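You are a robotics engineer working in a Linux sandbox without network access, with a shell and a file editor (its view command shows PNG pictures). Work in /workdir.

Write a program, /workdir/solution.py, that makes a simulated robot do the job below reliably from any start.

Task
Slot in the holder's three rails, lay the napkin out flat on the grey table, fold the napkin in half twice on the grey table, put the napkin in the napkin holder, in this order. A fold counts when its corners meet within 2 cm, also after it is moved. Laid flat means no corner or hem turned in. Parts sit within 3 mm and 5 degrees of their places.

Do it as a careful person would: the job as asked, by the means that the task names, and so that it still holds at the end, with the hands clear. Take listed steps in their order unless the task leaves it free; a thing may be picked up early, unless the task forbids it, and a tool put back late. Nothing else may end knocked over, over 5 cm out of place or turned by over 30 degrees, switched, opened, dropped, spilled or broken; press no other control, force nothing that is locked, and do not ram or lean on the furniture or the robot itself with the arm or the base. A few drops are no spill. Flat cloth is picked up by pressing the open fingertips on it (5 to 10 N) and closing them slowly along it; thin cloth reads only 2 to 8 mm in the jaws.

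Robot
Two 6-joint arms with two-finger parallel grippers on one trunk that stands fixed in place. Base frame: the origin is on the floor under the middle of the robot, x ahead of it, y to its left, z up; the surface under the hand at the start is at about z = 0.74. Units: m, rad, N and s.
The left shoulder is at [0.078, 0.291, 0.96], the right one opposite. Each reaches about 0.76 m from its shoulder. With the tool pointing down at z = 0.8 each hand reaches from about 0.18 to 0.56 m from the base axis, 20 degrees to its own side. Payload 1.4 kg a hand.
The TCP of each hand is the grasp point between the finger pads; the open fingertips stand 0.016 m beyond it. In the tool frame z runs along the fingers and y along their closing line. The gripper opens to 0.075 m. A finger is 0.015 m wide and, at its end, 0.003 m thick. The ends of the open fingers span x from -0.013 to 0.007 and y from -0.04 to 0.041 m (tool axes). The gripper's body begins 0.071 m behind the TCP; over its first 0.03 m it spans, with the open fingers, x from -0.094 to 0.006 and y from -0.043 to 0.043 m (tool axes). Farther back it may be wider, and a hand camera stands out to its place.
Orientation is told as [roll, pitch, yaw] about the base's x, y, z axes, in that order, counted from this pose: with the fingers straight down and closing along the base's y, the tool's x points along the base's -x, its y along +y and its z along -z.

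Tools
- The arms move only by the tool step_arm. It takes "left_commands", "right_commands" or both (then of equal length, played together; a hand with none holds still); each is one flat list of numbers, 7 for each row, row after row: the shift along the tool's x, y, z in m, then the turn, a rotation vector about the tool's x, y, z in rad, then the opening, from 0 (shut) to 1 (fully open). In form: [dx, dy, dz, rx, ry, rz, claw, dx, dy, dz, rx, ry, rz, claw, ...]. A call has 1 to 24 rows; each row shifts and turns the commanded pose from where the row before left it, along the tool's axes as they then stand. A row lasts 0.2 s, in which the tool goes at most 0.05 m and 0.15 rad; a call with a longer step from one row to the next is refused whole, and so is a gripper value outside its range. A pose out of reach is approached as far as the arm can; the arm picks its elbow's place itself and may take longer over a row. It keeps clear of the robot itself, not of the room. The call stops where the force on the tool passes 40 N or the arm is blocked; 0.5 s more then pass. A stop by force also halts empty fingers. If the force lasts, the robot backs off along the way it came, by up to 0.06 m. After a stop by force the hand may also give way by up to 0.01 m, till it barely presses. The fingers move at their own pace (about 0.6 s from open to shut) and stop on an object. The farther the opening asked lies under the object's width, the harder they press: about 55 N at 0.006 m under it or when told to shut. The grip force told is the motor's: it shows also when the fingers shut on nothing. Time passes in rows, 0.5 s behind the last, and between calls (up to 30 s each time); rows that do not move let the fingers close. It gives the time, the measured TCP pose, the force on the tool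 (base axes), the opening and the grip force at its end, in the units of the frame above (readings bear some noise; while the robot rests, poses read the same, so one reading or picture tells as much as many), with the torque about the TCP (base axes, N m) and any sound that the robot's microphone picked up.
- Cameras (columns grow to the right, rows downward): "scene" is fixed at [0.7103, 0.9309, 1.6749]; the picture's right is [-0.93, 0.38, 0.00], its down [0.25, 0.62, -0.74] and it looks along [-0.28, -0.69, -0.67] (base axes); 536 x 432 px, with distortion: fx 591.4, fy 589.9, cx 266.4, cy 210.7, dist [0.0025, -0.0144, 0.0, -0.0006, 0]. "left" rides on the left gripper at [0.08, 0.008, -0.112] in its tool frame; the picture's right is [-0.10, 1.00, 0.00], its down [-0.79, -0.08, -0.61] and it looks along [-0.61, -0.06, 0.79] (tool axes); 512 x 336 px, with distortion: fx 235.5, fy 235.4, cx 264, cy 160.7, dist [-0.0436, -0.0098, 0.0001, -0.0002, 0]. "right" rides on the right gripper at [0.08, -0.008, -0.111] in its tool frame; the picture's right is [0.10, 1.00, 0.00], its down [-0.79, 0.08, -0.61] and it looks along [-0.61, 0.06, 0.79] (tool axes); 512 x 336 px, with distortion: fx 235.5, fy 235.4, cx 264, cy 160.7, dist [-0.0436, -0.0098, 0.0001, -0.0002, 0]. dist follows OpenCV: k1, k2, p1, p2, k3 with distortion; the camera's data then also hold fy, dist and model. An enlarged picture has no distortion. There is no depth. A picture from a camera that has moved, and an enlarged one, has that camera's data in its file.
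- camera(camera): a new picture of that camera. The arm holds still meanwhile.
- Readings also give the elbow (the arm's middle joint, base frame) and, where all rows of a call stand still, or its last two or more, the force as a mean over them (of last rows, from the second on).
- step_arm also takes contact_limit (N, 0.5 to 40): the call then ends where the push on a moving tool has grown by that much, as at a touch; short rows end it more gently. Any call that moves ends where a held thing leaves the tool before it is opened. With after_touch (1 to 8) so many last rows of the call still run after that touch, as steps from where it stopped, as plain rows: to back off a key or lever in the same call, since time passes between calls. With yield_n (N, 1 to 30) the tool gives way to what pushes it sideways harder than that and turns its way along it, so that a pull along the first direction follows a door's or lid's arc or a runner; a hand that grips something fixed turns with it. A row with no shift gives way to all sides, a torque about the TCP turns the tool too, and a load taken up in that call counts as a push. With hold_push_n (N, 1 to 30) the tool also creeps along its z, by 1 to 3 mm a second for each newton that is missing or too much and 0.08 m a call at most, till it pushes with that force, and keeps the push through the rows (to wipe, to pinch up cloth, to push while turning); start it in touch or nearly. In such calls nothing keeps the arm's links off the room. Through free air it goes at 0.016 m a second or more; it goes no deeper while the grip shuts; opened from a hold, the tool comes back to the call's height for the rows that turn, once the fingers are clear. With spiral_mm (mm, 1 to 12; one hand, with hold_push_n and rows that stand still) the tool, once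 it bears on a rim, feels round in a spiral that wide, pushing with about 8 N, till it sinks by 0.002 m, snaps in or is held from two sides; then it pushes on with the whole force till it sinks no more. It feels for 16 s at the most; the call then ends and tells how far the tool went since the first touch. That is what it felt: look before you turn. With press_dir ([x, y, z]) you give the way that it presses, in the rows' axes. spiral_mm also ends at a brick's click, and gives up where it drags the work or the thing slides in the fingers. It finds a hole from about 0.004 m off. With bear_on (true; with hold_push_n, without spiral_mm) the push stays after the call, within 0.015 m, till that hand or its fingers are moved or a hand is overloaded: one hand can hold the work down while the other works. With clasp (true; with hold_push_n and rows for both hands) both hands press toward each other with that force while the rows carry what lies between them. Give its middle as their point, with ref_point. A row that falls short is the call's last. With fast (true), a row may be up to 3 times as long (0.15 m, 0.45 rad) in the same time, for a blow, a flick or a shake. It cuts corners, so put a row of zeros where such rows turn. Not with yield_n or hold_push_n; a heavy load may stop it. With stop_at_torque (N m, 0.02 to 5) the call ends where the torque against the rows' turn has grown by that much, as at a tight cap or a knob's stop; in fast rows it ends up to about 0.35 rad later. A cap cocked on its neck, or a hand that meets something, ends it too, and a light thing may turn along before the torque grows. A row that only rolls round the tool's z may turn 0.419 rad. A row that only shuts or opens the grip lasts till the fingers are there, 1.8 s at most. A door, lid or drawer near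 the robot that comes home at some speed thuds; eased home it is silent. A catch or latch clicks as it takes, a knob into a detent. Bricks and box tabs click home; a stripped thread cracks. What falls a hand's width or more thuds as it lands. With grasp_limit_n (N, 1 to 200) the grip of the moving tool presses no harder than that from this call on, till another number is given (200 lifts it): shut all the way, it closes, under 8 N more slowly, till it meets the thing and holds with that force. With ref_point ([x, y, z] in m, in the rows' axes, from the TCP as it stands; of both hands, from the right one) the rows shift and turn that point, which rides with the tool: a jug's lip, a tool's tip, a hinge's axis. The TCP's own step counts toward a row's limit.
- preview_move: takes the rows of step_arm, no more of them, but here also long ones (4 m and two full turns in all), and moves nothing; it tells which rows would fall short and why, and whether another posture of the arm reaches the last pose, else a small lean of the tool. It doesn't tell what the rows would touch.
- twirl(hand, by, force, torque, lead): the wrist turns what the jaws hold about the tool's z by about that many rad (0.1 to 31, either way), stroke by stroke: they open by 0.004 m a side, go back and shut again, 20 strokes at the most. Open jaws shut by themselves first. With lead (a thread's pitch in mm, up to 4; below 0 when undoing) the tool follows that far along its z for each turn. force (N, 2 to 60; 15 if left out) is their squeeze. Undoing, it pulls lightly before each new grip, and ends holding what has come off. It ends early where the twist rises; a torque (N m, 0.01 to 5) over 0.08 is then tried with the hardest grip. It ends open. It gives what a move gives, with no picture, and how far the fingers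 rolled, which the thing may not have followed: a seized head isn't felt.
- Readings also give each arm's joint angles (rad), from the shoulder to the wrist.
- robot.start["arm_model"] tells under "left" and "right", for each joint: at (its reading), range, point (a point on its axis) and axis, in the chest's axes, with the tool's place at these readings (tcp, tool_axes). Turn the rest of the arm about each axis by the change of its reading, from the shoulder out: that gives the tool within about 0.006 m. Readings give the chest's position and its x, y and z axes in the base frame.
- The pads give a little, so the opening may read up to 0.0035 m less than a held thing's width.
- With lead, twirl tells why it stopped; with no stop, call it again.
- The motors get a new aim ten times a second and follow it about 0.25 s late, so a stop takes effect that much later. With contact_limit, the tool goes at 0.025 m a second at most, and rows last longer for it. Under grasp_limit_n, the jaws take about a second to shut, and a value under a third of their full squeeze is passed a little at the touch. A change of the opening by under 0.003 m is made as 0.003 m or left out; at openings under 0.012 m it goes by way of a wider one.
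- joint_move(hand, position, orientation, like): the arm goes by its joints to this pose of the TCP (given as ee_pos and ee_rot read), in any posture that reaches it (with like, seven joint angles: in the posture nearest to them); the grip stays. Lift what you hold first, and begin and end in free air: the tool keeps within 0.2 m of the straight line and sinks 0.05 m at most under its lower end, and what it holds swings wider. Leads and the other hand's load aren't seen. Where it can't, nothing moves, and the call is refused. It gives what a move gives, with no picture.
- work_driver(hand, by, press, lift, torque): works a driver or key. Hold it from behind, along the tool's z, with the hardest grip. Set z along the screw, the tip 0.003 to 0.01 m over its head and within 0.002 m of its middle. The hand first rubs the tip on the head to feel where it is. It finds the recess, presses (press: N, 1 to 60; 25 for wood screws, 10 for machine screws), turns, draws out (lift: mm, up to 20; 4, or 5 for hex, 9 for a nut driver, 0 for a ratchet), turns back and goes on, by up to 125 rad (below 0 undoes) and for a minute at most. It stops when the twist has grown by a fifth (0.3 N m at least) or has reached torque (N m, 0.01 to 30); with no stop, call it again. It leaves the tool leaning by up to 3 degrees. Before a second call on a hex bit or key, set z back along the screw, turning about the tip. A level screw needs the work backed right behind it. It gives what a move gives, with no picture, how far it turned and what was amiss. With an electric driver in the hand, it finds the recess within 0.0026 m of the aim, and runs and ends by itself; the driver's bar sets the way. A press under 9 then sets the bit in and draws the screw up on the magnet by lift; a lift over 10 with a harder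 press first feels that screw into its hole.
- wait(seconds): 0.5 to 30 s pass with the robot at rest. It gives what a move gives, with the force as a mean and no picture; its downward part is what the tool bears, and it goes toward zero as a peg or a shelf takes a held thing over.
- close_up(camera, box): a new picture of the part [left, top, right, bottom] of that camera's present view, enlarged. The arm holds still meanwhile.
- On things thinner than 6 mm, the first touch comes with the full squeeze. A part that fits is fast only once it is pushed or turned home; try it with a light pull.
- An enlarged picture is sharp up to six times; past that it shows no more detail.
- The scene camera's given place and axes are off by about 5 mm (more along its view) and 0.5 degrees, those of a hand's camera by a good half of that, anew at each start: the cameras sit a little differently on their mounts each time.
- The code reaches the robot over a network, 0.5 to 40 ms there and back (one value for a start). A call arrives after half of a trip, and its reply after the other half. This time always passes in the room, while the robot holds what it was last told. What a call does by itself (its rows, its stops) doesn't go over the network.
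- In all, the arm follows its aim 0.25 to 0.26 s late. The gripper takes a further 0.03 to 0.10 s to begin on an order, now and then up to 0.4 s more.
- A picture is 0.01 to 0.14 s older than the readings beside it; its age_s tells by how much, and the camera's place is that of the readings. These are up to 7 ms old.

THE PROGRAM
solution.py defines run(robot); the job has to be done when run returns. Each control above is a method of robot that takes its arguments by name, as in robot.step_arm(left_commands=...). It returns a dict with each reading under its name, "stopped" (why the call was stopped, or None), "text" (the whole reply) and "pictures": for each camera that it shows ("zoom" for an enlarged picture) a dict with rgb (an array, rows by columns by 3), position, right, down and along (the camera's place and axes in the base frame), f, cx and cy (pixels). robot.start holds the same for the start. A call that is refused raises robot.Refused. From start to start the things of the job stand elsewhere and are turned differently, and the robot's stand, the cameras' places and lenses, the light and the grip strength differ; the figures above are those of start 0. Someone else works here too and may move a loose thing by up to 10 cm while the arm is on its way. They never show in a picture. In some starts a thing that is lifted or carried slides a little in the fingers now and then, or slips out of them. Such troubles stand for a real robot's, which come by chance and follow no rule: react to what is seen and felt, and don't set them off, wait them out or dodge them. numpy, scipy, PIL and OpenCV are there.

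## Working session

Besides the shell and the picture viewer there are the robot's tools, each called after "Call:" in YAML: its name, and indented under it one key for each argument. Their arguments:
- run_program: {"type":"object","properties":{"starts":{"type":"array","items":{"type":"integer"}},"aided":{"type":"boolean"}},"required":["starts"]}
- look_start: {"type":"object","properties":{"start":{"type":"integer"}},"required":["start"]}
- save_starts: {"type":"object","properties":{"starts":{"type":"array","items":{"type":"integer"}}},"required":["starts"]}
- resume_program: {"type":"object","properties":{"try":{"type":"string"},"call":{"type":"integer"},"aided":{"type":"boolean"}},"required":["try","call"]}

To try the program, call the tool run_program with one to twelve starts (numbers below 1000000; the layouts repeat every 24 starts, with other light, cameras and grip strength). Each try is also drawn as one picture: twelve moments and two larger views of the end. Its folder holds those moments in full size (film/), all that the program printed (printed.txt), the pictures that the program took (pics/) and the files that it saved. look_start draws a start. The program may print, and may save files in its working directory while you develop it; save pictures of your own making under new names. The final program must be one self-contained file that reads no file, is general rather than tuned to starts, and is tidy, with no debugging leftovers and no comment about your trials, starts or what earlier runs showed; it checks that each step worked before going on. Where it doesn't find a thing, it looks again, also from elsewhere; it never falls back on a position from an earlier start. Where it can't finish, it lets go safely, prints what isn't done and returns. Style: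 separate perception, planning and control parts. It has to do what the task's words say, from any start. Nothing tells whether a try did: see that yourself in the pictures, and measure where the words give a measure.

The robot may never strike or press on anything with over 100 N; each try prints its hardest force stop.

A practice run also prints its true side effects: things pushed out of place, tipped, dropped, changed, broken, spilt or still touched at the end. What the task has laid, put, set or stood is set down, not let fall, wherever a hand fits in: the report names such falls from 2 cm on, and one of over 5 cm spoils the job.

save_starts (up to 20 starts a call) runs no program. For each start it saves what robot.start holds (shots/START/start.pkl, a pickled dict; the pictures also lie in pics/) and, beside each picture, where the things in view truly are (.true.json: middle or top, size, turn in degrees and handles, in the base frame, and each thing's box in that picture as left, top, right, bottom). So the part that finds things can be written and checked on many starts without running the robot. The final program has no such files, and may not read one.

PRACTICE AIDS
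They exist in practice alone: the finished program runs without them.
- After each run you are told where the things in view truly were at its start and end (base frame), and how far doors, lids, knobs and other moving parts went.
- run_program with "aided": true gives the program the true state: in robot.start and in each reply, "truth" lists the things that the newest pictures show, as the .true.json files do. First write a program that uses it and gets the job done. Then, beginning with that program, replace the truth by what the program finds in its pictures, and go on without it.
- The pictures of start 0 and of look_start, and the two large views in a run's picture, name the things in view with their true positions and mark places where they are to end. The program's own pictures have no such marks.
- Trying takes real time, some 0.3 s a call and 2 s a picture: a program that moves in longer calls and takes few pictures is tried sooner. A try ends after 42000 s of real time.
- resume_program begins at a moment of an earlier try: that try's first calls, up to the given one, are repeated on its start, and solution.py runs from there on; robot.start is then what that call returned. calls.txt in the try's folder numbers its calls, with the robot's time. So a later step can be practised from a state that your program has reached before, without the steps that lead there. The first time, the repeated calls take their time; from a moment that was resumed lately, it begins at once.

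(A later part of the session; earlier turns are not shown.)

Call:
run_program:
  starts: [24,29,30,31,33,34,35,38,39,41,44,47]
  aided: true

```text
start 24: the program ran to its end; ended at 49 s after 34 calls; force stops 0; side effects: none; picture: runs/011_start24/film.png
truly, at the start (base frame, m): rhinestone rail middle [0.286, 0.281, 0.752], turned -99.0 degrees; rhinestone rail middle [0.338, 0.253, 0.752], turned 87.0 degrees; rhinestone rail middle [0.372, 0.257, 0.752], turned -89.0 degrees; napkin middle [0.458, -0.135, 0.755], its own corners [[0.472, -0.083, 0.741], [0.554, -0.101, 0.756], [0.523, -0.224, 0.741], [0.333, -0.131, 0.741]], 37% lying open; grey table top [0.595, -0.02, 0.74], turned -90.0 degrees; napkin holder top [0.54, 0.255, 0.748], turned -90.0 degrees; napkin holder middle [0.54, 0.255, 0.766], turned -90.0 degrees; little drawer middle [0.344, 0.505, 0.755], turned -90.0 degrees; little drawer middle [0.499, 0.465, 0.755], turned -90.0 degrees
truly, at the end (base frame, m): rhinestone rail middle [0.286, 0.281, 0.752], turned -99.0 degrees; rhinestone rail middle [0.338, 0.253, 0.752], turned 87.0 degrees; rhinestone rail middle [0.372, 0.257, 0.752], turned -89.0 degrees; napkin middle [0.458, -0.135, 0.755], its own corners [[0.472, -0.083, 0.741], [0.554, -0.101, 0.756], [0.523, -0.224, 0.741], [0.333, -0.131, 0.741]], 37% lying open; grey table top [0.595, -0.02, 0.74], turned -90.0 degrees; napkin holder top [0.54, 0.255, 0.748], turned -90.0 degrees; red tape gun middle [0.449, -0.526, 0.769], turned 10.0 degrees; napkin holder middle [0.54, 0.255, 0.766], turned -90.0 degrees; little drawer middle [0.344, 0.505, 0.755], turned -90.0 degrees; little drawer middle [0.499, 0.465, 0.755], turned -90.0 degrees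; brown carton left bottom flap middle [0.358, -0.715, 0.748], turned to 0.0 degrees (shut 90.0, open 0.0); brown carton front bottom flap middle [0.354, -0.74, 0.742], turned to 0.0 degrees (shut 90.0, open 0.0); brown carton left wall middle [0.445, -0.715, 0.748], turned to 2.0 degrees (shut 90.0, open 0.0); brown carton middle [0.445, -0.74, 0.742], turned -90.0 degrees; little drawer middle [0.344, 0.63, 0.755], turned -90.0 degrees; brown carton left top flap middle [0.533, -0.715, 0.748], turned to 0.0 degrees (shut 90.0, open 0.0)
truly, parts that move: brown carton left bottom flap turns from 90 (shut) to 0 (open) degrees: 0 at the start, 0 to 0 on the way, 0 at the end; brown carton front bottom flap turns from 90 (shut) to 0 (open) degrees: 0 at the start, 0 to 0 on the way, 0 at the end; brown carton left wall turns from 90 (shut) to 0 (open) degrees: 2 at the start, 2 to 2 on the way, 2 at the end; brown carton left top flap turns from 90 (shut) to 0 (open) degrees: 0 at the start, 0 to 0 on the way, 0 at the end

start 29: the program ran to its end; ended at 50 s after 34 calls; force stops 0; side effects: none; picture: runs/011_start29/film.png
truly, at the start (base frame, m): rhinestone rail middle [0.275, 0.223, 0.752], turned -90.0 degrees; rhinestone rail middle [0.333, 0.14, 0.752], turned -84.0 degrees; rhinestone rail middle [0.389, 0.204, 0.752], turned -89.0 degrees; napkin middle [0.512, -0.21, 0.759], its own corners [[0.538, -0.168, 0.741], [0.608, -0.231, 0.743], [0.516, -0.357, 0.741], [0.448, -0.176, 0.741]], 30% lying open; grey table top [0.595, -0.07, 0.74], turned -90.0 degrees; napkin holder top [0.54, 0.205, 0.748], turned -90.0 degrees; napkin holder middle [0.54, 0.205, 0.766], turned -90.0 degrees; little drawer middle [0.344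, 0.455, 0.755], turned -90.0 degrees; little drawer middle [0.499, 0.415, 0.755], turned -90.0 degrees
truly, at the end (base frame, m): rhinestone rail middle [0.275, 0.223, 0.752], turned -90.0 degrees; rhinestone rail middle [0.333, 0.14, 0.752], turned -84.0 degrees; rhinestone rail middle [0.389, 0.204, 0.752], turned -89.0 degrees; napkin middle [0.512, -0.21, 0.759], its own corners [[0.538, -0.168, 0.741], [0.608, -0.231, 0.743], [0.516, -0.357, 0.741], [0.448, -0.176, 0.741]], 30% lying open; grey table top [0.595, -0.07, 0.74], turned -90.0 degrees; napkin holder top [0.54, 0.205, 0.748], turned -90.0 degrees; red tape gun middle [0.449, -0.576, 0.769], turned 10.0 degrees; napkin holder middle [0.54, 0.205, 0.766], turned -90.0 degrees; little drawer middle [0.344, 0.455, 0.755], turned -90.0 degrees; little drawer middle [0.499, 0.415, 0.755], turned -90.0 degrees; brown carton left bottom flap middle [0.358, -0.765, 0.748], turned to 0.0 degrees (shut 90.0, open 0.0); brown carton front bottom flap middle [0.354, -0.79, 0.742], turned to 0.0 degrees (shut 90.0, open 0.0); brown carton left wall middle [0.445, -0.765, 0.748], turned to 2.0 degrees (shut 90.0, open 0.0); little drawer middle [0.344, 0.58, 0.755], turned -90.0 degrees
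truly, parts that move: brown carton left bottom flap turns from 90 (shut) to 0 (open) degrees: 0 at the start, 0 to 0 on the way, 0 at the end; brown carton front bottom flap turns from 90 (shut) to 0 (open) degrees: 0 at the start, 0 to 0 on the way, 0 at the end; brown carton left wall turns from 90 (shut) to 0 (open) degrees: 2 at the start, 2 to 2 on the way, 2 at the end; brown carton left top flap turns from 90 (shut) to 0 (open) degrees: 0 at the start, 0 to 0 on the way, 0 at the end; brown carton front top flap turns from 90 (shut) to 0 (open) degrees: 0 at the start, 0 to 0 on the way, 0 at the end

start 30: the program ran to its end; ended at 48 s after 34 calls; force stops 0; side effects: none; picture: runs/011_start30/film.png
truly, at the start (base frame, m): rhinestone rail middle [0.229, 0.191, 0.752], turned 97.0 degrees; rhinestone rail middle [0.286, 0.133, 0.752], turned -93.0 degrees; rhinestone rail middle [0.339, 0.021, 0.752], turned -90.0 degrees; napkin middle [0.435, -0.24, 0.757], its own corners [[0.47, -0.215, 0.741], [0.519, -0.275, 0.741], [0.443, -0.365, 0.741], [0.34, -0.149, 0.742]], 32% lying open; grey table top [0.545, -0.17, 0.74], turned -90.0 degrees; napkin holder top [0.49, 0.105, 0.748], turned -90.0 degrees; napkin holder middle [0.49, 0.105, 0.766], turned -90.0 degrees; little drawer middle [0.294, 0.355, 0.755], turned -90.0 degrees; little drawer middle [0.449, 0.315, 0.755], turned -90.0 degrees
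truly, at the end (base frame, m): rhinestone rail middle [0.229, 0.191, 0.752], turned 97.0 degrees; rhinestone rail middle [0.286, 0.133, 0.752], turned -93.0 degrees; rhinestone rail middle [0.339, 0.021, 0.752], turned -90.0 degrees; napkin middle [0.435, -0.24, 0.757], its own corners [[0.47, -0.215, 0.741], [0.519, -0.275, 0.741], [0.443, -0.365, 0.741], [0.34, -0.149, 0.742]], 32% lying open; grey table top [0.545, -0.17, 0.74], turned -90.0 degrees; napkin holder top [0.49, 0.105, 0.748], turned -90.0 degrees; napkin holder middle [0.49, 0.105, 0.766], turned -90.0 degrees; little drawer middle [0.294, 0.355, 0.755], turned -90.0 degrees; red tape gun middle [0.399, -0.676, 0.769], turned 10.0 degrees; little drawer middle [0.449, 0.315, 0.755], turned -90.0 degrees; little drawer middle [0.294, 0.48, 0.755], turned -90.0 degrees

start 31: the program ran to its end; ended at 48 s after 34 calls; force stops 0; side effects: none; picture: runs/011_start31/film.png
truly, at the start (base frame, m): rhinestone rail middle [0.203, 0.166, 0.752], turned -91.0 degrees; rhinestone rail middle [0.236, 0.188, 0.752], turned -92.0 degrees; rhinestone rail middle [0.274, 0.16, 0.752], turned -93.0 degrees; napkin middle [0.356, -0.144, 0.757], its own corners [[0.411, -0.12, 0.741], [0.461, -0.184, 0.754], [0.333, -0.252, 0.746], [0.279, -0.039, 0.741]], 34% lying open; grey table top [0.495, -0.07, 0.74], turned -90.0 degrees; napkin holder top [0.44, 0.205, 0.748], turned -90.0 degrees; napkin holder middle [0.44, 0.205, 0.766], turned -90.0 degrees; little drawer middle [0.399, 0.415, 0.755], turned -90.0 degrees; little drawer middle [0.244, 0.455, 0.755], turned -90.0 degrees
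truly, at the end (base frame, m): rhinestone rail middle [0.203, 0.166, 0.752], turned -91.0 degrees; rhinestone rail middle [0.236, 0.188, 0.752], turned -92.0 degrees; rhinestone rail middle [0.274, 0.16, 0.752], turned -93.0 degrees; napkin middle [0.356, -0.144, 0.757], its own corners [[0.411, -0.12, 0.741], [0.461, -0.184, 0.754], [0.333, -0.252, 0.746], [0.279, -0.039, 0.741]], 34% lying open; grey table top [0.495, -0.07, 0.74], turned -90.0 degrees; napkin holder top [0.44, 0.205, 0.748], turned -90.0 degrees; red tape gun middle [0.349, -0.576, 0.769], turned 10.0 degrees; napkin holder middle [0.44, 0.205, 0.766], turned -90.0 degrees; little drawer middle [0.244, 0.455, 0.755], turned -90.0 degrees; little drawer middle [0.399, 0.415, 0.755], turned -90.0 degrees; brown carton left wall middle [0.345, -0.765, 0.748], turned to 2.0 degrees (shut 90.0, open 0.0); brown carton left bottom flap middle [0.258, -0.765, 0.748], turned to 0.0 degrees (shut 90.0, open 0.0); brown carton left top flap middle [0.432, -0.765, 0.748], turned to 0.0 degrees (shut 90.0, open 0.0); brown carton middle [0.345, -0.79, 0.742], turned -90.0 degrees; brown carton front bottom flap middle [0.254, -0.79, 0.742], turned to 0.0 degrees (shut 90.0, open 0.0); little drawer middle [0.244, 0.58, 0.755], turned -90.0 degrees
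truly, parts that move: brown carton left bottom flap turns from 90 (shut) to 0 (open) degrees: 0 at the start, 0 to 0 on the way, 0 at the end; brown carton left wall turns from 90 (shut) to 0 (open) degrees: 2 at the start, 2 to 2 on the way, 2 at the end; brown carton left top flap turns from 90 (shut) to 0 (open) degrees: 0 at the start, 0 to 0 on the way, 0 at the end; brown carton front bottom flap turns from 90 (shut) to 0 (open) degrees: 0 at the start, 0 to 0 on the way, 0 at the end; brown carton front top flap turns from 90 (shut) to 0 (open) degrees: 0 at the start, 0 to 0 on the way, 0 at the end

start 33: the program ran to its end; ended at 50 s after 34 calls; force stops 0; side effects: none; picture: runs/011_start33/film.png
truly, at the start (base frame, m): rhinestone rail middle [0.286, 0.138, 0.752], turned 85.0 degrees; rhinestone rail middle [0.339, 0.204, 0.752], turned -90.0 degrees; rhinestone rail middle [0.379, 0.207, 0.752], turned -93.0 degrees; napkin middle [0.43, -0.233, 0.756], its own corners [[0.448, -0.18, 0.741], [0.523, -0.227, 0.741], [0.456, -0.31, 0.741], [0.299, -0.184, 0.742]], 35% lying open; grey table top [0.595, -0.07, 0.74], turned -90.0 degrees; napkin holder top [0.54, 0.205, 0.748], turned -90.0 degrees; napkin holder middle [0.54, 0.205, 0.766], turned -90.0 degrees; little drawer middle [0.344, 0.455, 0.755], turned -90.0 degrees; little drawer middle [0.499, 0.415, 0.755], turned -90.0 degrees
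truly, at the end (base frame, m): rhinestone rail middle [0.286, 0.138, 0.752], turned 85.0 degrees; rhinestone rail middle [0.339, 0.204, 0.752], turned -90.0 degrees; rhinestone rail middle [0.379, 0.207, 0.752], turned -93.0 degrees; napkin middle [0.43, -0.233, 0.756], its own corners [[0.448, -0.18, 0.741], [0.523, -0.227, 0.741], [0.456, -0.31, 0.741], [0.299, -0.184, 0.742]], 35% lying open; grey table top [0.595, -0.07, 0.74], turned -90.0 degrees; napkin holder top [0.54, 0.205, 0.748], turned -90.0 degrees; red tape gun middle [0.449, -0.576, 0.769], turned 10.0 degrees; napkin holder middle [0.54, 0.205, 0.766], turned -90.0 degrees; little drawer middle [0.344, 0.455, 0.755], turned -90.0 degrees; little drawer middle [0.499, 0.415, 0.755], turned -90.0 degrees; brown carton left bottom flap middle [0.358, -0.765, 0.748], turned to 0.0 degrees (shut 90.0, open 0.0); brown carton left wall middle [0.445, -0.765, 0.748], turned to 2.0 degrees (shut 90.0, open 0.0); brown carton front bottom flap middle [0.354, -0.79, 0.742], turned to 0.0 degrees (shut 90.0, open 0.0); little drawer middle [0.344, 0.58, 0.755], turned -90.0 degrees
truly, parts that move: brown carton left bottom flap turns from 90 (shut) to 0 (open) degrees: 0 at the start, 0 to 0 on the way, 0 at the end; brown carton front bottom flap turns from 90 (shut) to 0 (open) degrees: 0 at the start, 0 to 0 on the way, 0 at the end; brown carton left wall turns from 90 (shut) to 0 (open) degrees: 2 at the start, 2 to 2 on the way, 2 at the end

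start 34: the program ran to its end; ended at 48 s after 34 calls; force stops 0; side effects: none; picture: runs/011_start34/film.png
truly, at the start (base frame, m): rhinestone rail middle [0.191, 0.121, 0.752], turned -86.0 degrees; rhinestone rail middle [0.231, 0.157, 0.752], turned -89.0 degrees; rhinestone rail middle [0.271, 0.048, 0.752], turned -91.0 degrees; napkin middle [0.432, -0.236, 0.757], its own corners [[0.458, -0.187, 0.741], [0.526, -0.209, 0.751], [0.45, -0.307, 0.751], [0.31, -0.251, 0.741]], 33% lying open; grey table top [0.495, -0.12, 0.74], turned -90.0 degrees; napkin holder top [0.44, 0.155, 0.748], turned -90.0 degrees; napkin holder middle [0.44, 0.155, 0.766], turned -90.0 degrees; little drawer middle [0.399, 0.365, 0.755], turned -90.0 degrees; little drawer middle [0.244, 0.405, 0.755], turned -90.0 degrees; chest top middle [0.405, 0.508, 0.755], turned -90.0 degrees
truly, at the end (base frame, m): rhinestone rail middle [0.191, 0.121, 0.752], turned -86.0 degrees; rhinestone rail middle [0.231, 0.157, 0.752], turned -89.0 degrees; rhinestone rail middle [0.271, 0.048, 0.752], turned -91.0 degrees; napkin middle [0.432, -0.236, 0.757], its own corners [[0.458, -0.187, 0.741], [0.526, -0.209, 0.751], [0.45, -0.307, 0.751], [0.31, -0.251, 0.741]], 33% lying open; grey table top [0.495, -0.12, 0.74], turned -90.0 degrees; napkin holder top [0.44, 0.155, 0.748], turned -90.0 degrees; napkin holder middle [0.44, 0.155, 0.766], turned -90.0 degrees; red tape gun middle [0.349, -0.626, 0.769], turned 10.0 degrees; little drawer middle [0.244, 0.405, 0.755], turned -90.0 degrees; little drawer middle [0.399, 0.365, 0.755], turned -90.0 degrees; little drawer middle [0.244, 0.53, 0.755], turned -90.0 degrees; chest top middle [0.405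, 0.508, 0.755], turned -90.0 degrees; brown carton left bottom flap middle [0.258, -0.815, 0.748], turned to 0.0 degrees (shut 90.0, open 0.0)
truly, parts that move: brown carton left bottom flap turns from 90 (shut) to 0 (open) degrees: 0 at the start, 0 to 0 on the way, 0 at the end

start 35: the program ran to its end; ended at 57 s after 37 calls; force stops 0; side effects: none; picture: runs/011_start35/film.png
truly, at the start (base frame, m): rhinestone rail middle [0.286, 0.271, 0.752], turned -87.0 degrees; rhinestone rail middle [0.337, 0.31, 0.752], turned -88.0 degrees; rhinestone rail middle [0.38, 0.295, 0.752], turned -88.0 degrees; napkin middle [0.44, -0.113, 0.756], its own corners [[0.479, -0.082, 0.741], [0.528, -0.141, 0.742], [0.477, -0.198, 0.742], [0.338, -0.049, 0.741]], 27% lying open; grey table top [0.595, -0.02, 0.74], turned -90.0 degrees; napkin holder top [0.54, 0.255, 0.748], turned -90.0 degrees; napkin holder middle [0.54, 0.255, 0.766], turned -90.0 degrees; little drawer middle [0.344, 0.505, 0.755], turned -90.0 degrees; little drawer middle [0.499, 0.465, 0.755], turned -90.0 degrees
truly, at the end (base frame, m): rhinestone rail middle [0.286, 0.271, 0.752], turned -87.0 degrees; rhinestone rail middle [0.337, 0.31, 0.752], turned -88.0 degrees; rhinestone rail middle [0.38, 0.295, 0.752], turned -88.0 degrees; napkin middle [0.44, -0.113, 0.756], its own corners [[0.479, -0.082, 0.741], [0.528, -0.141, 0.742], [0.477, -0.198, 0.742], [0.338, -0.049, 0.741]], 27% lying open; grey table top [0.595, -0.02, 0.74], turned -90.0 degrees; napkin holder top [0.54, 0.255, 0.748], turned -90.0 degrees; red tape gun middle [0.449, -0.526, 0.769], turned 10.0 degrees; napkin holder middle [0.54, 0.255, 0.766], turned -90.0 degrees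; little drawer middle [0.344, 0.505, 0.755], turned -90.0 degrees; little drawer middle [0.499, 0.465, 0.755], turned -90.0 degrees; brown carton left bottom flap middle [0.358, -0.715, 0.748], turned to 0.0 degrees (shut 90.0, open 0.0); brown carton front bottom flap middle [0.354, -0.74, 0.742], turned to 0.0 degrees (shut 90.0, open 0.0); brown carton left wall middle [0.445, -0.715, 0.748], turned to 2.0 degrees (shut 90.0, open 0.0); brown carton middle [0.445, -0.74, 0.742], turned -90.0 degrees; brown carton left top flap middle [0.532, -0.715, 0.748], turned to 0.0 degrees (shut 90.0, open 0.0); little drawer middle [0.344, 0.63, 0.755], turned -90.0 degrees
truly, parts that move: brown carton left wall turns from 90 (shut) to 0 (open) degrees: 2 at the start, 2 to 2 on the way, 2 at the end; brown carton left top flap turns from 90 (shut) to 0 (open) degrees: 0 at the start, 0 to 0 on the way, 0 at the end; brown carton left bottom flap turns from 90 (shut) to 0 (open) degrees: 0 at the start, 0 to 0 on the way, 0 at the end; brown carton front bottom flap turns from 90 (shut) to 0 (open) degrees: 0 at the start, 0 to 0 on the way, 0 at the end

start 38: the program ran to its end; ended at 58 s after 37 calls; force stops 0; side effects: none; picture: runs/011_start38/film.png
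truly, at the start (base frame, m): rhinestone rail middle [0.247, 0.337, 0.752], turned -85.0 degrees; rhinestone rail middle [0.286, 0.304, 0.752], turned -91.0 degrees; rhinestone rail middle [0.329, 0.334, 0.752], turned -96.0 degrees; napkin middle [0.494, -0.053, 0.756], its own corners [[0.527, -0.009, 0.741], [0.588, -0.065, 0.741], [0.495, -0.142, 0.743], [0.367, -0.024, 0.741]], 32% lying open; grey table top [0.545, 0.03, 0.74], turned -90.0 degrees; napkin holder top [0.49, 0.305, 0.748], turned -90.0 degrees; napkin holder middle [0.49, 0.305, 0.766], turned -90.0 degrees; little drawer middle [0.294, 0.555, 0.755], turned -90.0 degrees; little drawer middle [0.449, 0.515, 0.755], turned -90.0 degrees
truly, at the end (base frame, m): rhinestone rail middle [0.247, 0.337, 0.752], turned -85.0 degrees; rhinestone rail middle [0.286, 0.304, 0.752], turned -91.0 degrees; rhinestone rail middle [0.329, 0.334, 0.752], turned -96.0 degrees; napkin middle [0.494, -0.053, 0.756], its own corners [[0.527, -0.009, 0.741], [0.588, -0.065, 0.741], [0.495, -0.142, 0.743], [0.367, -0.024, 0.741]], 32% lying open; grey table top [0.545, 0.03, 0.74], turned -90.0 degrees; napkin holder top [0.49, 0.305, 0.748], turned -90.0 degrees; red tape gun middle [0.399, -0.476, 0.769], turned 10.0 degrees; napkin holder middle [0.49, 0.305, 0.766], turned -90.0 degrees; brown carton left bottom flap middle [0.308, -0.665, 0.748], turned to 0.0 degrees (shut 90.0, open 0.0); little drawer middle [0.294, 0.555, 0.755], turned -90.0 degrees; brown carton left wall middle [0.395, -0.665, 0.748], turned to 2.0 degrees (shut 90.0, open 0.0); brown carton front bottom flap middle [0.304, -0.69, 0.742], turned to 0.0 degrees (shut 90.0, open 0.0); little drawer middle [0.449, 0.515, 0.755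], turned -90.0 degrees; brown carton middle [0.395, -0.69, 0.742], turned -90.0 degrees; brown carton left top flap middle [0.483, -0.665, 0.748], turned to 0.0 degrees (shut 90.0, open 0.0); brown carton front top flap middle [0.487, -0.69, 0.742], turned to 0.0 degrees (shut 90.0, open 0.0)
truly, parts that move: brown carton left bottom flap turns from 90 (shut) to 0 (open) degrees: 0 at the start, 0 to 0 on the way, 0 at the end; brown carton left wall turns from 90 (shut) to 0 (open) degrees: 2 at the start, 2 to 2 on the way, 2 at the end; brown carton left top flap turns from 90 (shut) to 0 (open) degrees: 0 at the start, 0 to 0 on the way, 0 at the end; brown carton front top flap turns from 90 (shut) to 0 (open) degrees: 0 at the start, 0 to 0 on the way, 0 at the end; brown carton front bottom flap turns from 90 (shut) to 0 (open) degrees: 0 at the start, 0 to 0 on the way, 0 at the end

start 39: the program ran to its end; ended at 49 s after 34 calls; force stops 0; side effects: none; picture: runs/011_start39/film.png
truly, at the start (base frame, m): rhinestone rail middle [0.294, 0.213, 0.752], turned 87.0 degrees; rhinestone rail middle [0.337, 0.145, 0.752], turned -87.0 degrees; rhinestone rail middle [0.392, 0.243, 0.752], turned -90.0 degrees; napkin middle [0.465, -0.202, 0.759], its own corners [[0.488, -0.161, 0.741], [0.555, -0.208, 0.741], [0.455, -0.322, 0.741], [0.35, -0.16, 0.741]], 30% lying open; grey table top [0.595, -0.12, 0.74], turned -90.0 degrees; napkin holder top [0.54, 0.155, 0.748], turned -90.0 degrees; napkin holder middle [0.54, 0.155, 0.766], turned -90.0 degrees; little drawer middle [0.344, 0.405, 0.755], turned -90.0 degrees; little drawer middle [0.499, 0.365, 0.755], turned -90.0 degrees; little drawer middle [0.344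, 0.53, 0.755], turned -90.0 degrees; chest top middle [0.505, 0.508, 0.755], turned -90.0 degrees
truly, at the end (base frame, m): rhinestone rail middle [0.294, 0.213, 0.752], turned 87.0 degrees; rhinestone rail middle [0.337, 0.145, 0.752], turned -87.0 degrees; rhinestone rail middle [0.392, 0.243, 0.752], turned -90.0 degrees; napkin middle [0.465, -0.202, 0.759], its own corners [[0.488, -0.161, 0.741], [0.555, -0.208, 0.741], [0.455, -0.322, 0.741], [0.35, -0.16, 0.741]], 30% lying open; grey table top [0.595, -0.12, 0.74], turned -90.0 degrees; napkin holder top [0.54, 0.155, 0.748], turned -90.0 degrees; napkin holder middle [0.54, 0.155, 0.766], turned -90.0 degrees; red tape gun middle [0.449, -0.626, 0.769], turned 10.0 degrees; little drawer middle [0.344, 0.405, 0.755], turned -90.0 degrees; little drawer middle [0.499, 0.365, 0.755], turned -90.0 degrees; little drawer middle [0.344, 0.53, 0.755], turned -90.0 degrees; brown carton left bottom flap middle [0.358, -0.815, 0.748], turned to 0.0 degrees (shut 90.0, open 0.0)
truly, parts that move: brown carton left bottom flap turns from 90 (shut) to 0 (open) degrees: 0 at the start, 0 to 0 on the way, 0 at the end

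start 41: the program ran to its end; ended at 49 s after 34 calls; force stops 0; side effects: none; picture: runs/011_start41/film.png
truly, at the start (base frame, m): rhinestone rail middle [0.241, 0.255, 0.752], turned -90.0 degrees; rhinestone rail middle [0.327, 0.306, 0.752], turned -88.0 degrees; rhinestone rail middle [0.209, 0.189, 0.752], turned -92.0 degrees; napkin middle [0.368, -0.181, 0.756], its own corners [[0.387, -0.126, 0.741], [0.464, -0.155, 0.742], [0.461, -0.287, 0.741], [0.244, -0.162, 0.741]], 35% lying open; grey table top [0.545, -0.02, 0.74], turned -90.0 degrees; napkin holder top [0.49, 0.255, 0.748], turned -90.0 degrees; napkin holder middle [0.49, 0.255, 0.766], turned -90.0 degrees; little drawer middle [0.449, 0.465, 0.755], turned -90.0 degrees; little drawer middle [0.294, 0.505, 0.755], turned -90.0 degrees; chest top middle [0.455, 0.608, 0.755], turned -90.0 degrees; little drawer middle [0.294, 0.63, 0.755], turned -90.0 degrees
truly, at the end (base frame, m): rhinestone rail middle [0.241, 0.255, 0.752], turned -90.0 degrees; rhinestone rail middle [0.327, 0.306, 0.752], turned -88.0 degrees; rhinestone rail middle [0.209, 0.189, 0.752], turned -92.0 degrees; napkin middle [0.368, -0.181, 0.756], its own corners [[0.387, -0.126, 0.741], [0.464, -0.155, 0.742], [0.461, -0.287, 0.741], [0.244, -0.162, 0.741]], 35% lying open; grey table top [0.545, -0.02, 0.74], turned -90.0 degrees; napkin holder top [0.49, 0.255, 0.748], turned -90.0 degrees; red tape gun middle [0.399, -0.526, 0.769], turned 10.0 degrees; napkin holder middle [0.49, 0.255, 0.766], turned -90.0 degrees; little drawer middle [0.294, 0.505, 0.755], turned -90.0 degrees; little drawer middle [0.449, 0.465, 0.755], turned -90.0 degrees; brown carton left bottom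 flap middle [0.308, -0.715, 0.748], turned to 0.0 degrees (shut 90.0, open 0.0); brown carton left wall middle [0.395, -0.715, 0.748], turned to 2.0 degrees (shut 90.0, open 0.0); brown carton front bottom flap middle [0.304, -0.74, 0.742], turned to 0.0 degrees (shut 90.0, open 0.0); brown carton middle [0.395, -0.74, 0.742], turned -90.0 degrees; brown carton left top flap middle [0.482, -0.715, 0.748], turned to 0.0 degrees (shut 90.0, open 0.0); little drawer middle [0.294, 0.63, 0.755], turned -90.0 degrees
truly, parts that move: brown carton left wall turns from 90 (shut) to 0 (open) degrees: 2 at the start, 2 to 2 on the way, 2 at the end; brown carton left top flap turns from 90 (shut) to 0 (open) degrees: 0 at the start, 0 to 0 on the way, 0 at the end; brown carton left bottom flap turns from 90 (shut) to 0 (open) degrees: 0 at the start, 0 to 0 on the way, 0 at the end; brown carton front bottom flap turns from 90 (shut) to 0 (open) degrees: 0 at the start, 0 to 0 on the way, 0 at the end

start 44: the program ran to its end; ended at 49 s after 34 calls; force stops 0; side effects: none; picture: runs/011_start44/film.png
truly, at the start (base frame, m): rhinestone rail middle [0.284, 0.218, 0.752], turned -99.0 degrees; rhinestone rail middle [0.335, 0.21, 0.752], turned -90.0 degrees; rhinestone rail middle [0.379, 0.223, 0.752], turned -84.0 degrees; napkin middle [0.494, -0.183, 0.758], its own corners [[0.523, -0.132, 0.741], [0.594, -0.176, 0.741], [0.49, -0.309, 0.741], [0.362, -0.108, 0.741]], 35% lying open; grey table top [0.595, -0.07, 0.74], turned -90.0 degrees; napkin holder top [0.54, 0.205, 0.748], turned -90.0 degrees; napkin holder middle [0.54, 0.205, 0.766], turned -90.0 degrees; little drawer middle [0.344, 0.455, 0.755], turned -90.0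 degrees; little drawer middle [0.499, 0.415, 0.755], turned -90.0 degrees; little drawer middle [0.344, 0.58, 0.755], turned -90.0 degrees
truly, at the end (base frame, m): rhinestone rail middle [0.284, 0.218, 0.752], turned -99.0 degrees; rhinestone rail middle [0.335, 0.21, 0.752], turned -90.0 degrees; rhinestone rail middle [0.379, 0.223, 0.752], turned -84.0 degrees; napkin middle [0.494, -0.183, 0.758], its own corners [[0.523, -0.132, 0.741], [0.594, -0.176, 0.741], [0.49, -0.309, 0.741], [0.362, -0.108, 0.741]], 35% lying open; grey table top [0.595, -0.07, 0.74], turned -90.0 degrees; napkin holder top [0.54, 0.205, 0.748], turned -90.0 degrees; red tape gun middle [0.449, -0.576, 0.769], turned 10.0 degrees; napkin holder middle [0.54, 0.205, 0.766], turned -90.0 degrees; little drawer middle [0.344, 0.455, 0.755], turned -90.0 degrees; little drawer middle [0.499, 0.415, 0.755], turned -90.0 degrees; brown carton left bottom flap middle [0.358, -0.765, 0.748], turned to 0.0 degrees (shut 90.0, open 0.0); brown carton left wall middle [0.445, -0.765, 0.748], turned to 2.0 degrees (shut 90.0, open 0.0); little drawer middle [0.344, 0.58, 0.755], turned -90.0 degrees; brown carton front bottom flap middle [0.354, -0.79, 0.742], turned to 0.0 degrees (shut 90.0, open 0.0)
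truly, parts that move: brown carton left bottom flap turns from 90 (shut) to 0 (open) degrees: 0 at the start, 0 to 0 on the way, 0 at the end; brown carton left wall turns from 90 (shut) to 0 (open) degrees: 2 at the start, 2 to 2 on the way, 2 at the end; brown carton front bottom flap turns from 90 (shut) to 0 (open) degrees: 0 at the start, 0 to 0 on the way, 0 at the end; brown carton left top flap turns from 90 (shut) to 0 (open) degrees: 0 at the start, 0 to 0 on the way, 0 at the end

start 47: the program crashed; ended at 34 s after 26 calls; force stops 0; side effects: none; picture: runs/011_start47/film.png
truly, at the start (base frame, m): rhinestone rail middle [0.249, 0.177, 0.752], turned 86.0 degrees; rhinestone rail middle [0.288, 0.175, 0.752], turned -91.0 degrees; rhinestone rail middle [0.325, 0.145, 0.752], turned -92.0 degrees; napkin middle [0.444, -0.238, 0.757], its own corners [[0.471, -0.167, 0.746], [0.529, -0.221, 0.77], [0.49, -0.312, 0.741], [0.33, -0.221, 0.741]], 31% lying open; grey table top [0.545, -0.12, 0.74], turned -90.0 degrees; napkin holder top [0.49, 0.155, 0.748], turned -90.0 degrees; little drawer middle [0.294, 0.405, 0.755], turned -90.0 degrees; little drawer middle [0.294, 0.53, 0.755], turned -90.0 degrees; chest top middle [0.455, 0.508, 0.755], turned -90.0 degrees; little drawer middle [0.449, 0.365, 0.755], turned -90.0 degrees; chest base middle [0.445, 0.68, 0.812], turned -90.0 degrees; napkin holder middle [0.49, 0.155, 0.766], turned -90.0 degrees; pearl cap middle [0.255, 0.78, 0.753], turned -90.0 degrees; pearl cap middle [0.305, 0.78, 0.753], turned -90.0 degrees; grooved post middle [0.375, 0.805, 0.807], turned -90.0 degrees
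truly, at the end (base frame, m): rhinestone rail middle [0.249, 0.177, 0.752], turned 86.0 degrees; rhinestone rail middle [0.288, 0.175, 0.752], turned -91.0 degrees; rhinestone rail middle [0.325, 0.145, 0.752], turned -92.0 degrees; napkin middle [0.444, -0.238, 0.757], its own corners [[0.471, -0.167, 0.746], [0.529, -0.221, 0.77], [0.49, -0.312, 0.741], [0.33, -0.221, 0.741]], 31% lying open; grey table top [0.545, -0.12, 0.74], turned -90.0 degrees; napkin holder top [0.49, 0.155, 0.748], turned -90.0 degrees; napkin holder middle [0.49, 0.155, 0.766], turned -90.0 degrees; little drawer middle [0.449, 0.365, 0.755], turned -90.0 degrees; red tape gun middle [0.399, -0.626, 0.769], turned 10.0 degrees; little drawer middle [0.294, 0.405, 0.755], turned -90.0 degrees; chest leaflet middle [0.694, 0.53, 0.873], turned -90.0 degrees
Traceback (most recent call last):
  File "solution.py", line 1011, in run
    DEV['tag']='survey'; n=Napkin([Sight(rig.look('scene'))]); n=b.survey(n.centre)
                                                                          ^^^^^^^^
AttributeError: 'Napkin' object has no attribute 'centre'
```

```bash
cd /workdir; ls; wc -l parts/*; ls runs | tail -30
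```

```text
an1.py
an10.py
an11.py
an2.py
an3.py
an4.py
an5.py
an6.py
an7.py
an8.py
an9.py
build.py
crop.py
ed.py
err.pkl
err2.pkl
exp.py
expc.py
grid.py
lib.py
parts
pics
runs
sheet.py
shots
solution.py
start0
t1.py
view
   18 parts/base0.py
   93 parts/dev.py
   30 parts/p00_head.py
   23 parts/p05_dev.py
   91 parts/p10_geometry.py
  170 parts/p20_view.py
   71 parts/p22_holder.py
   86 parts/p24_calibration.py
  105 parts/p30_napkin.py
   72 parts/p40_kin.py
   61 parts/p42_poses.py
  209 parts/p60_control.py
   87 parts/p70_job.py
 1116 total
007_start12
007_start13
007_start18
007_start19
008_start4
008_start5
009_start18
009_start19
009_start2
009_start22
009_start3
009_start4
010_start25
010_start30
010_start31
010_start38
010_start41
010_start42
011_start24
011_start29
011_start30
011_start31
011_start33
011_start34
011_start35
011_start38
011_start39
011_start41
011_start44
011_start47
```

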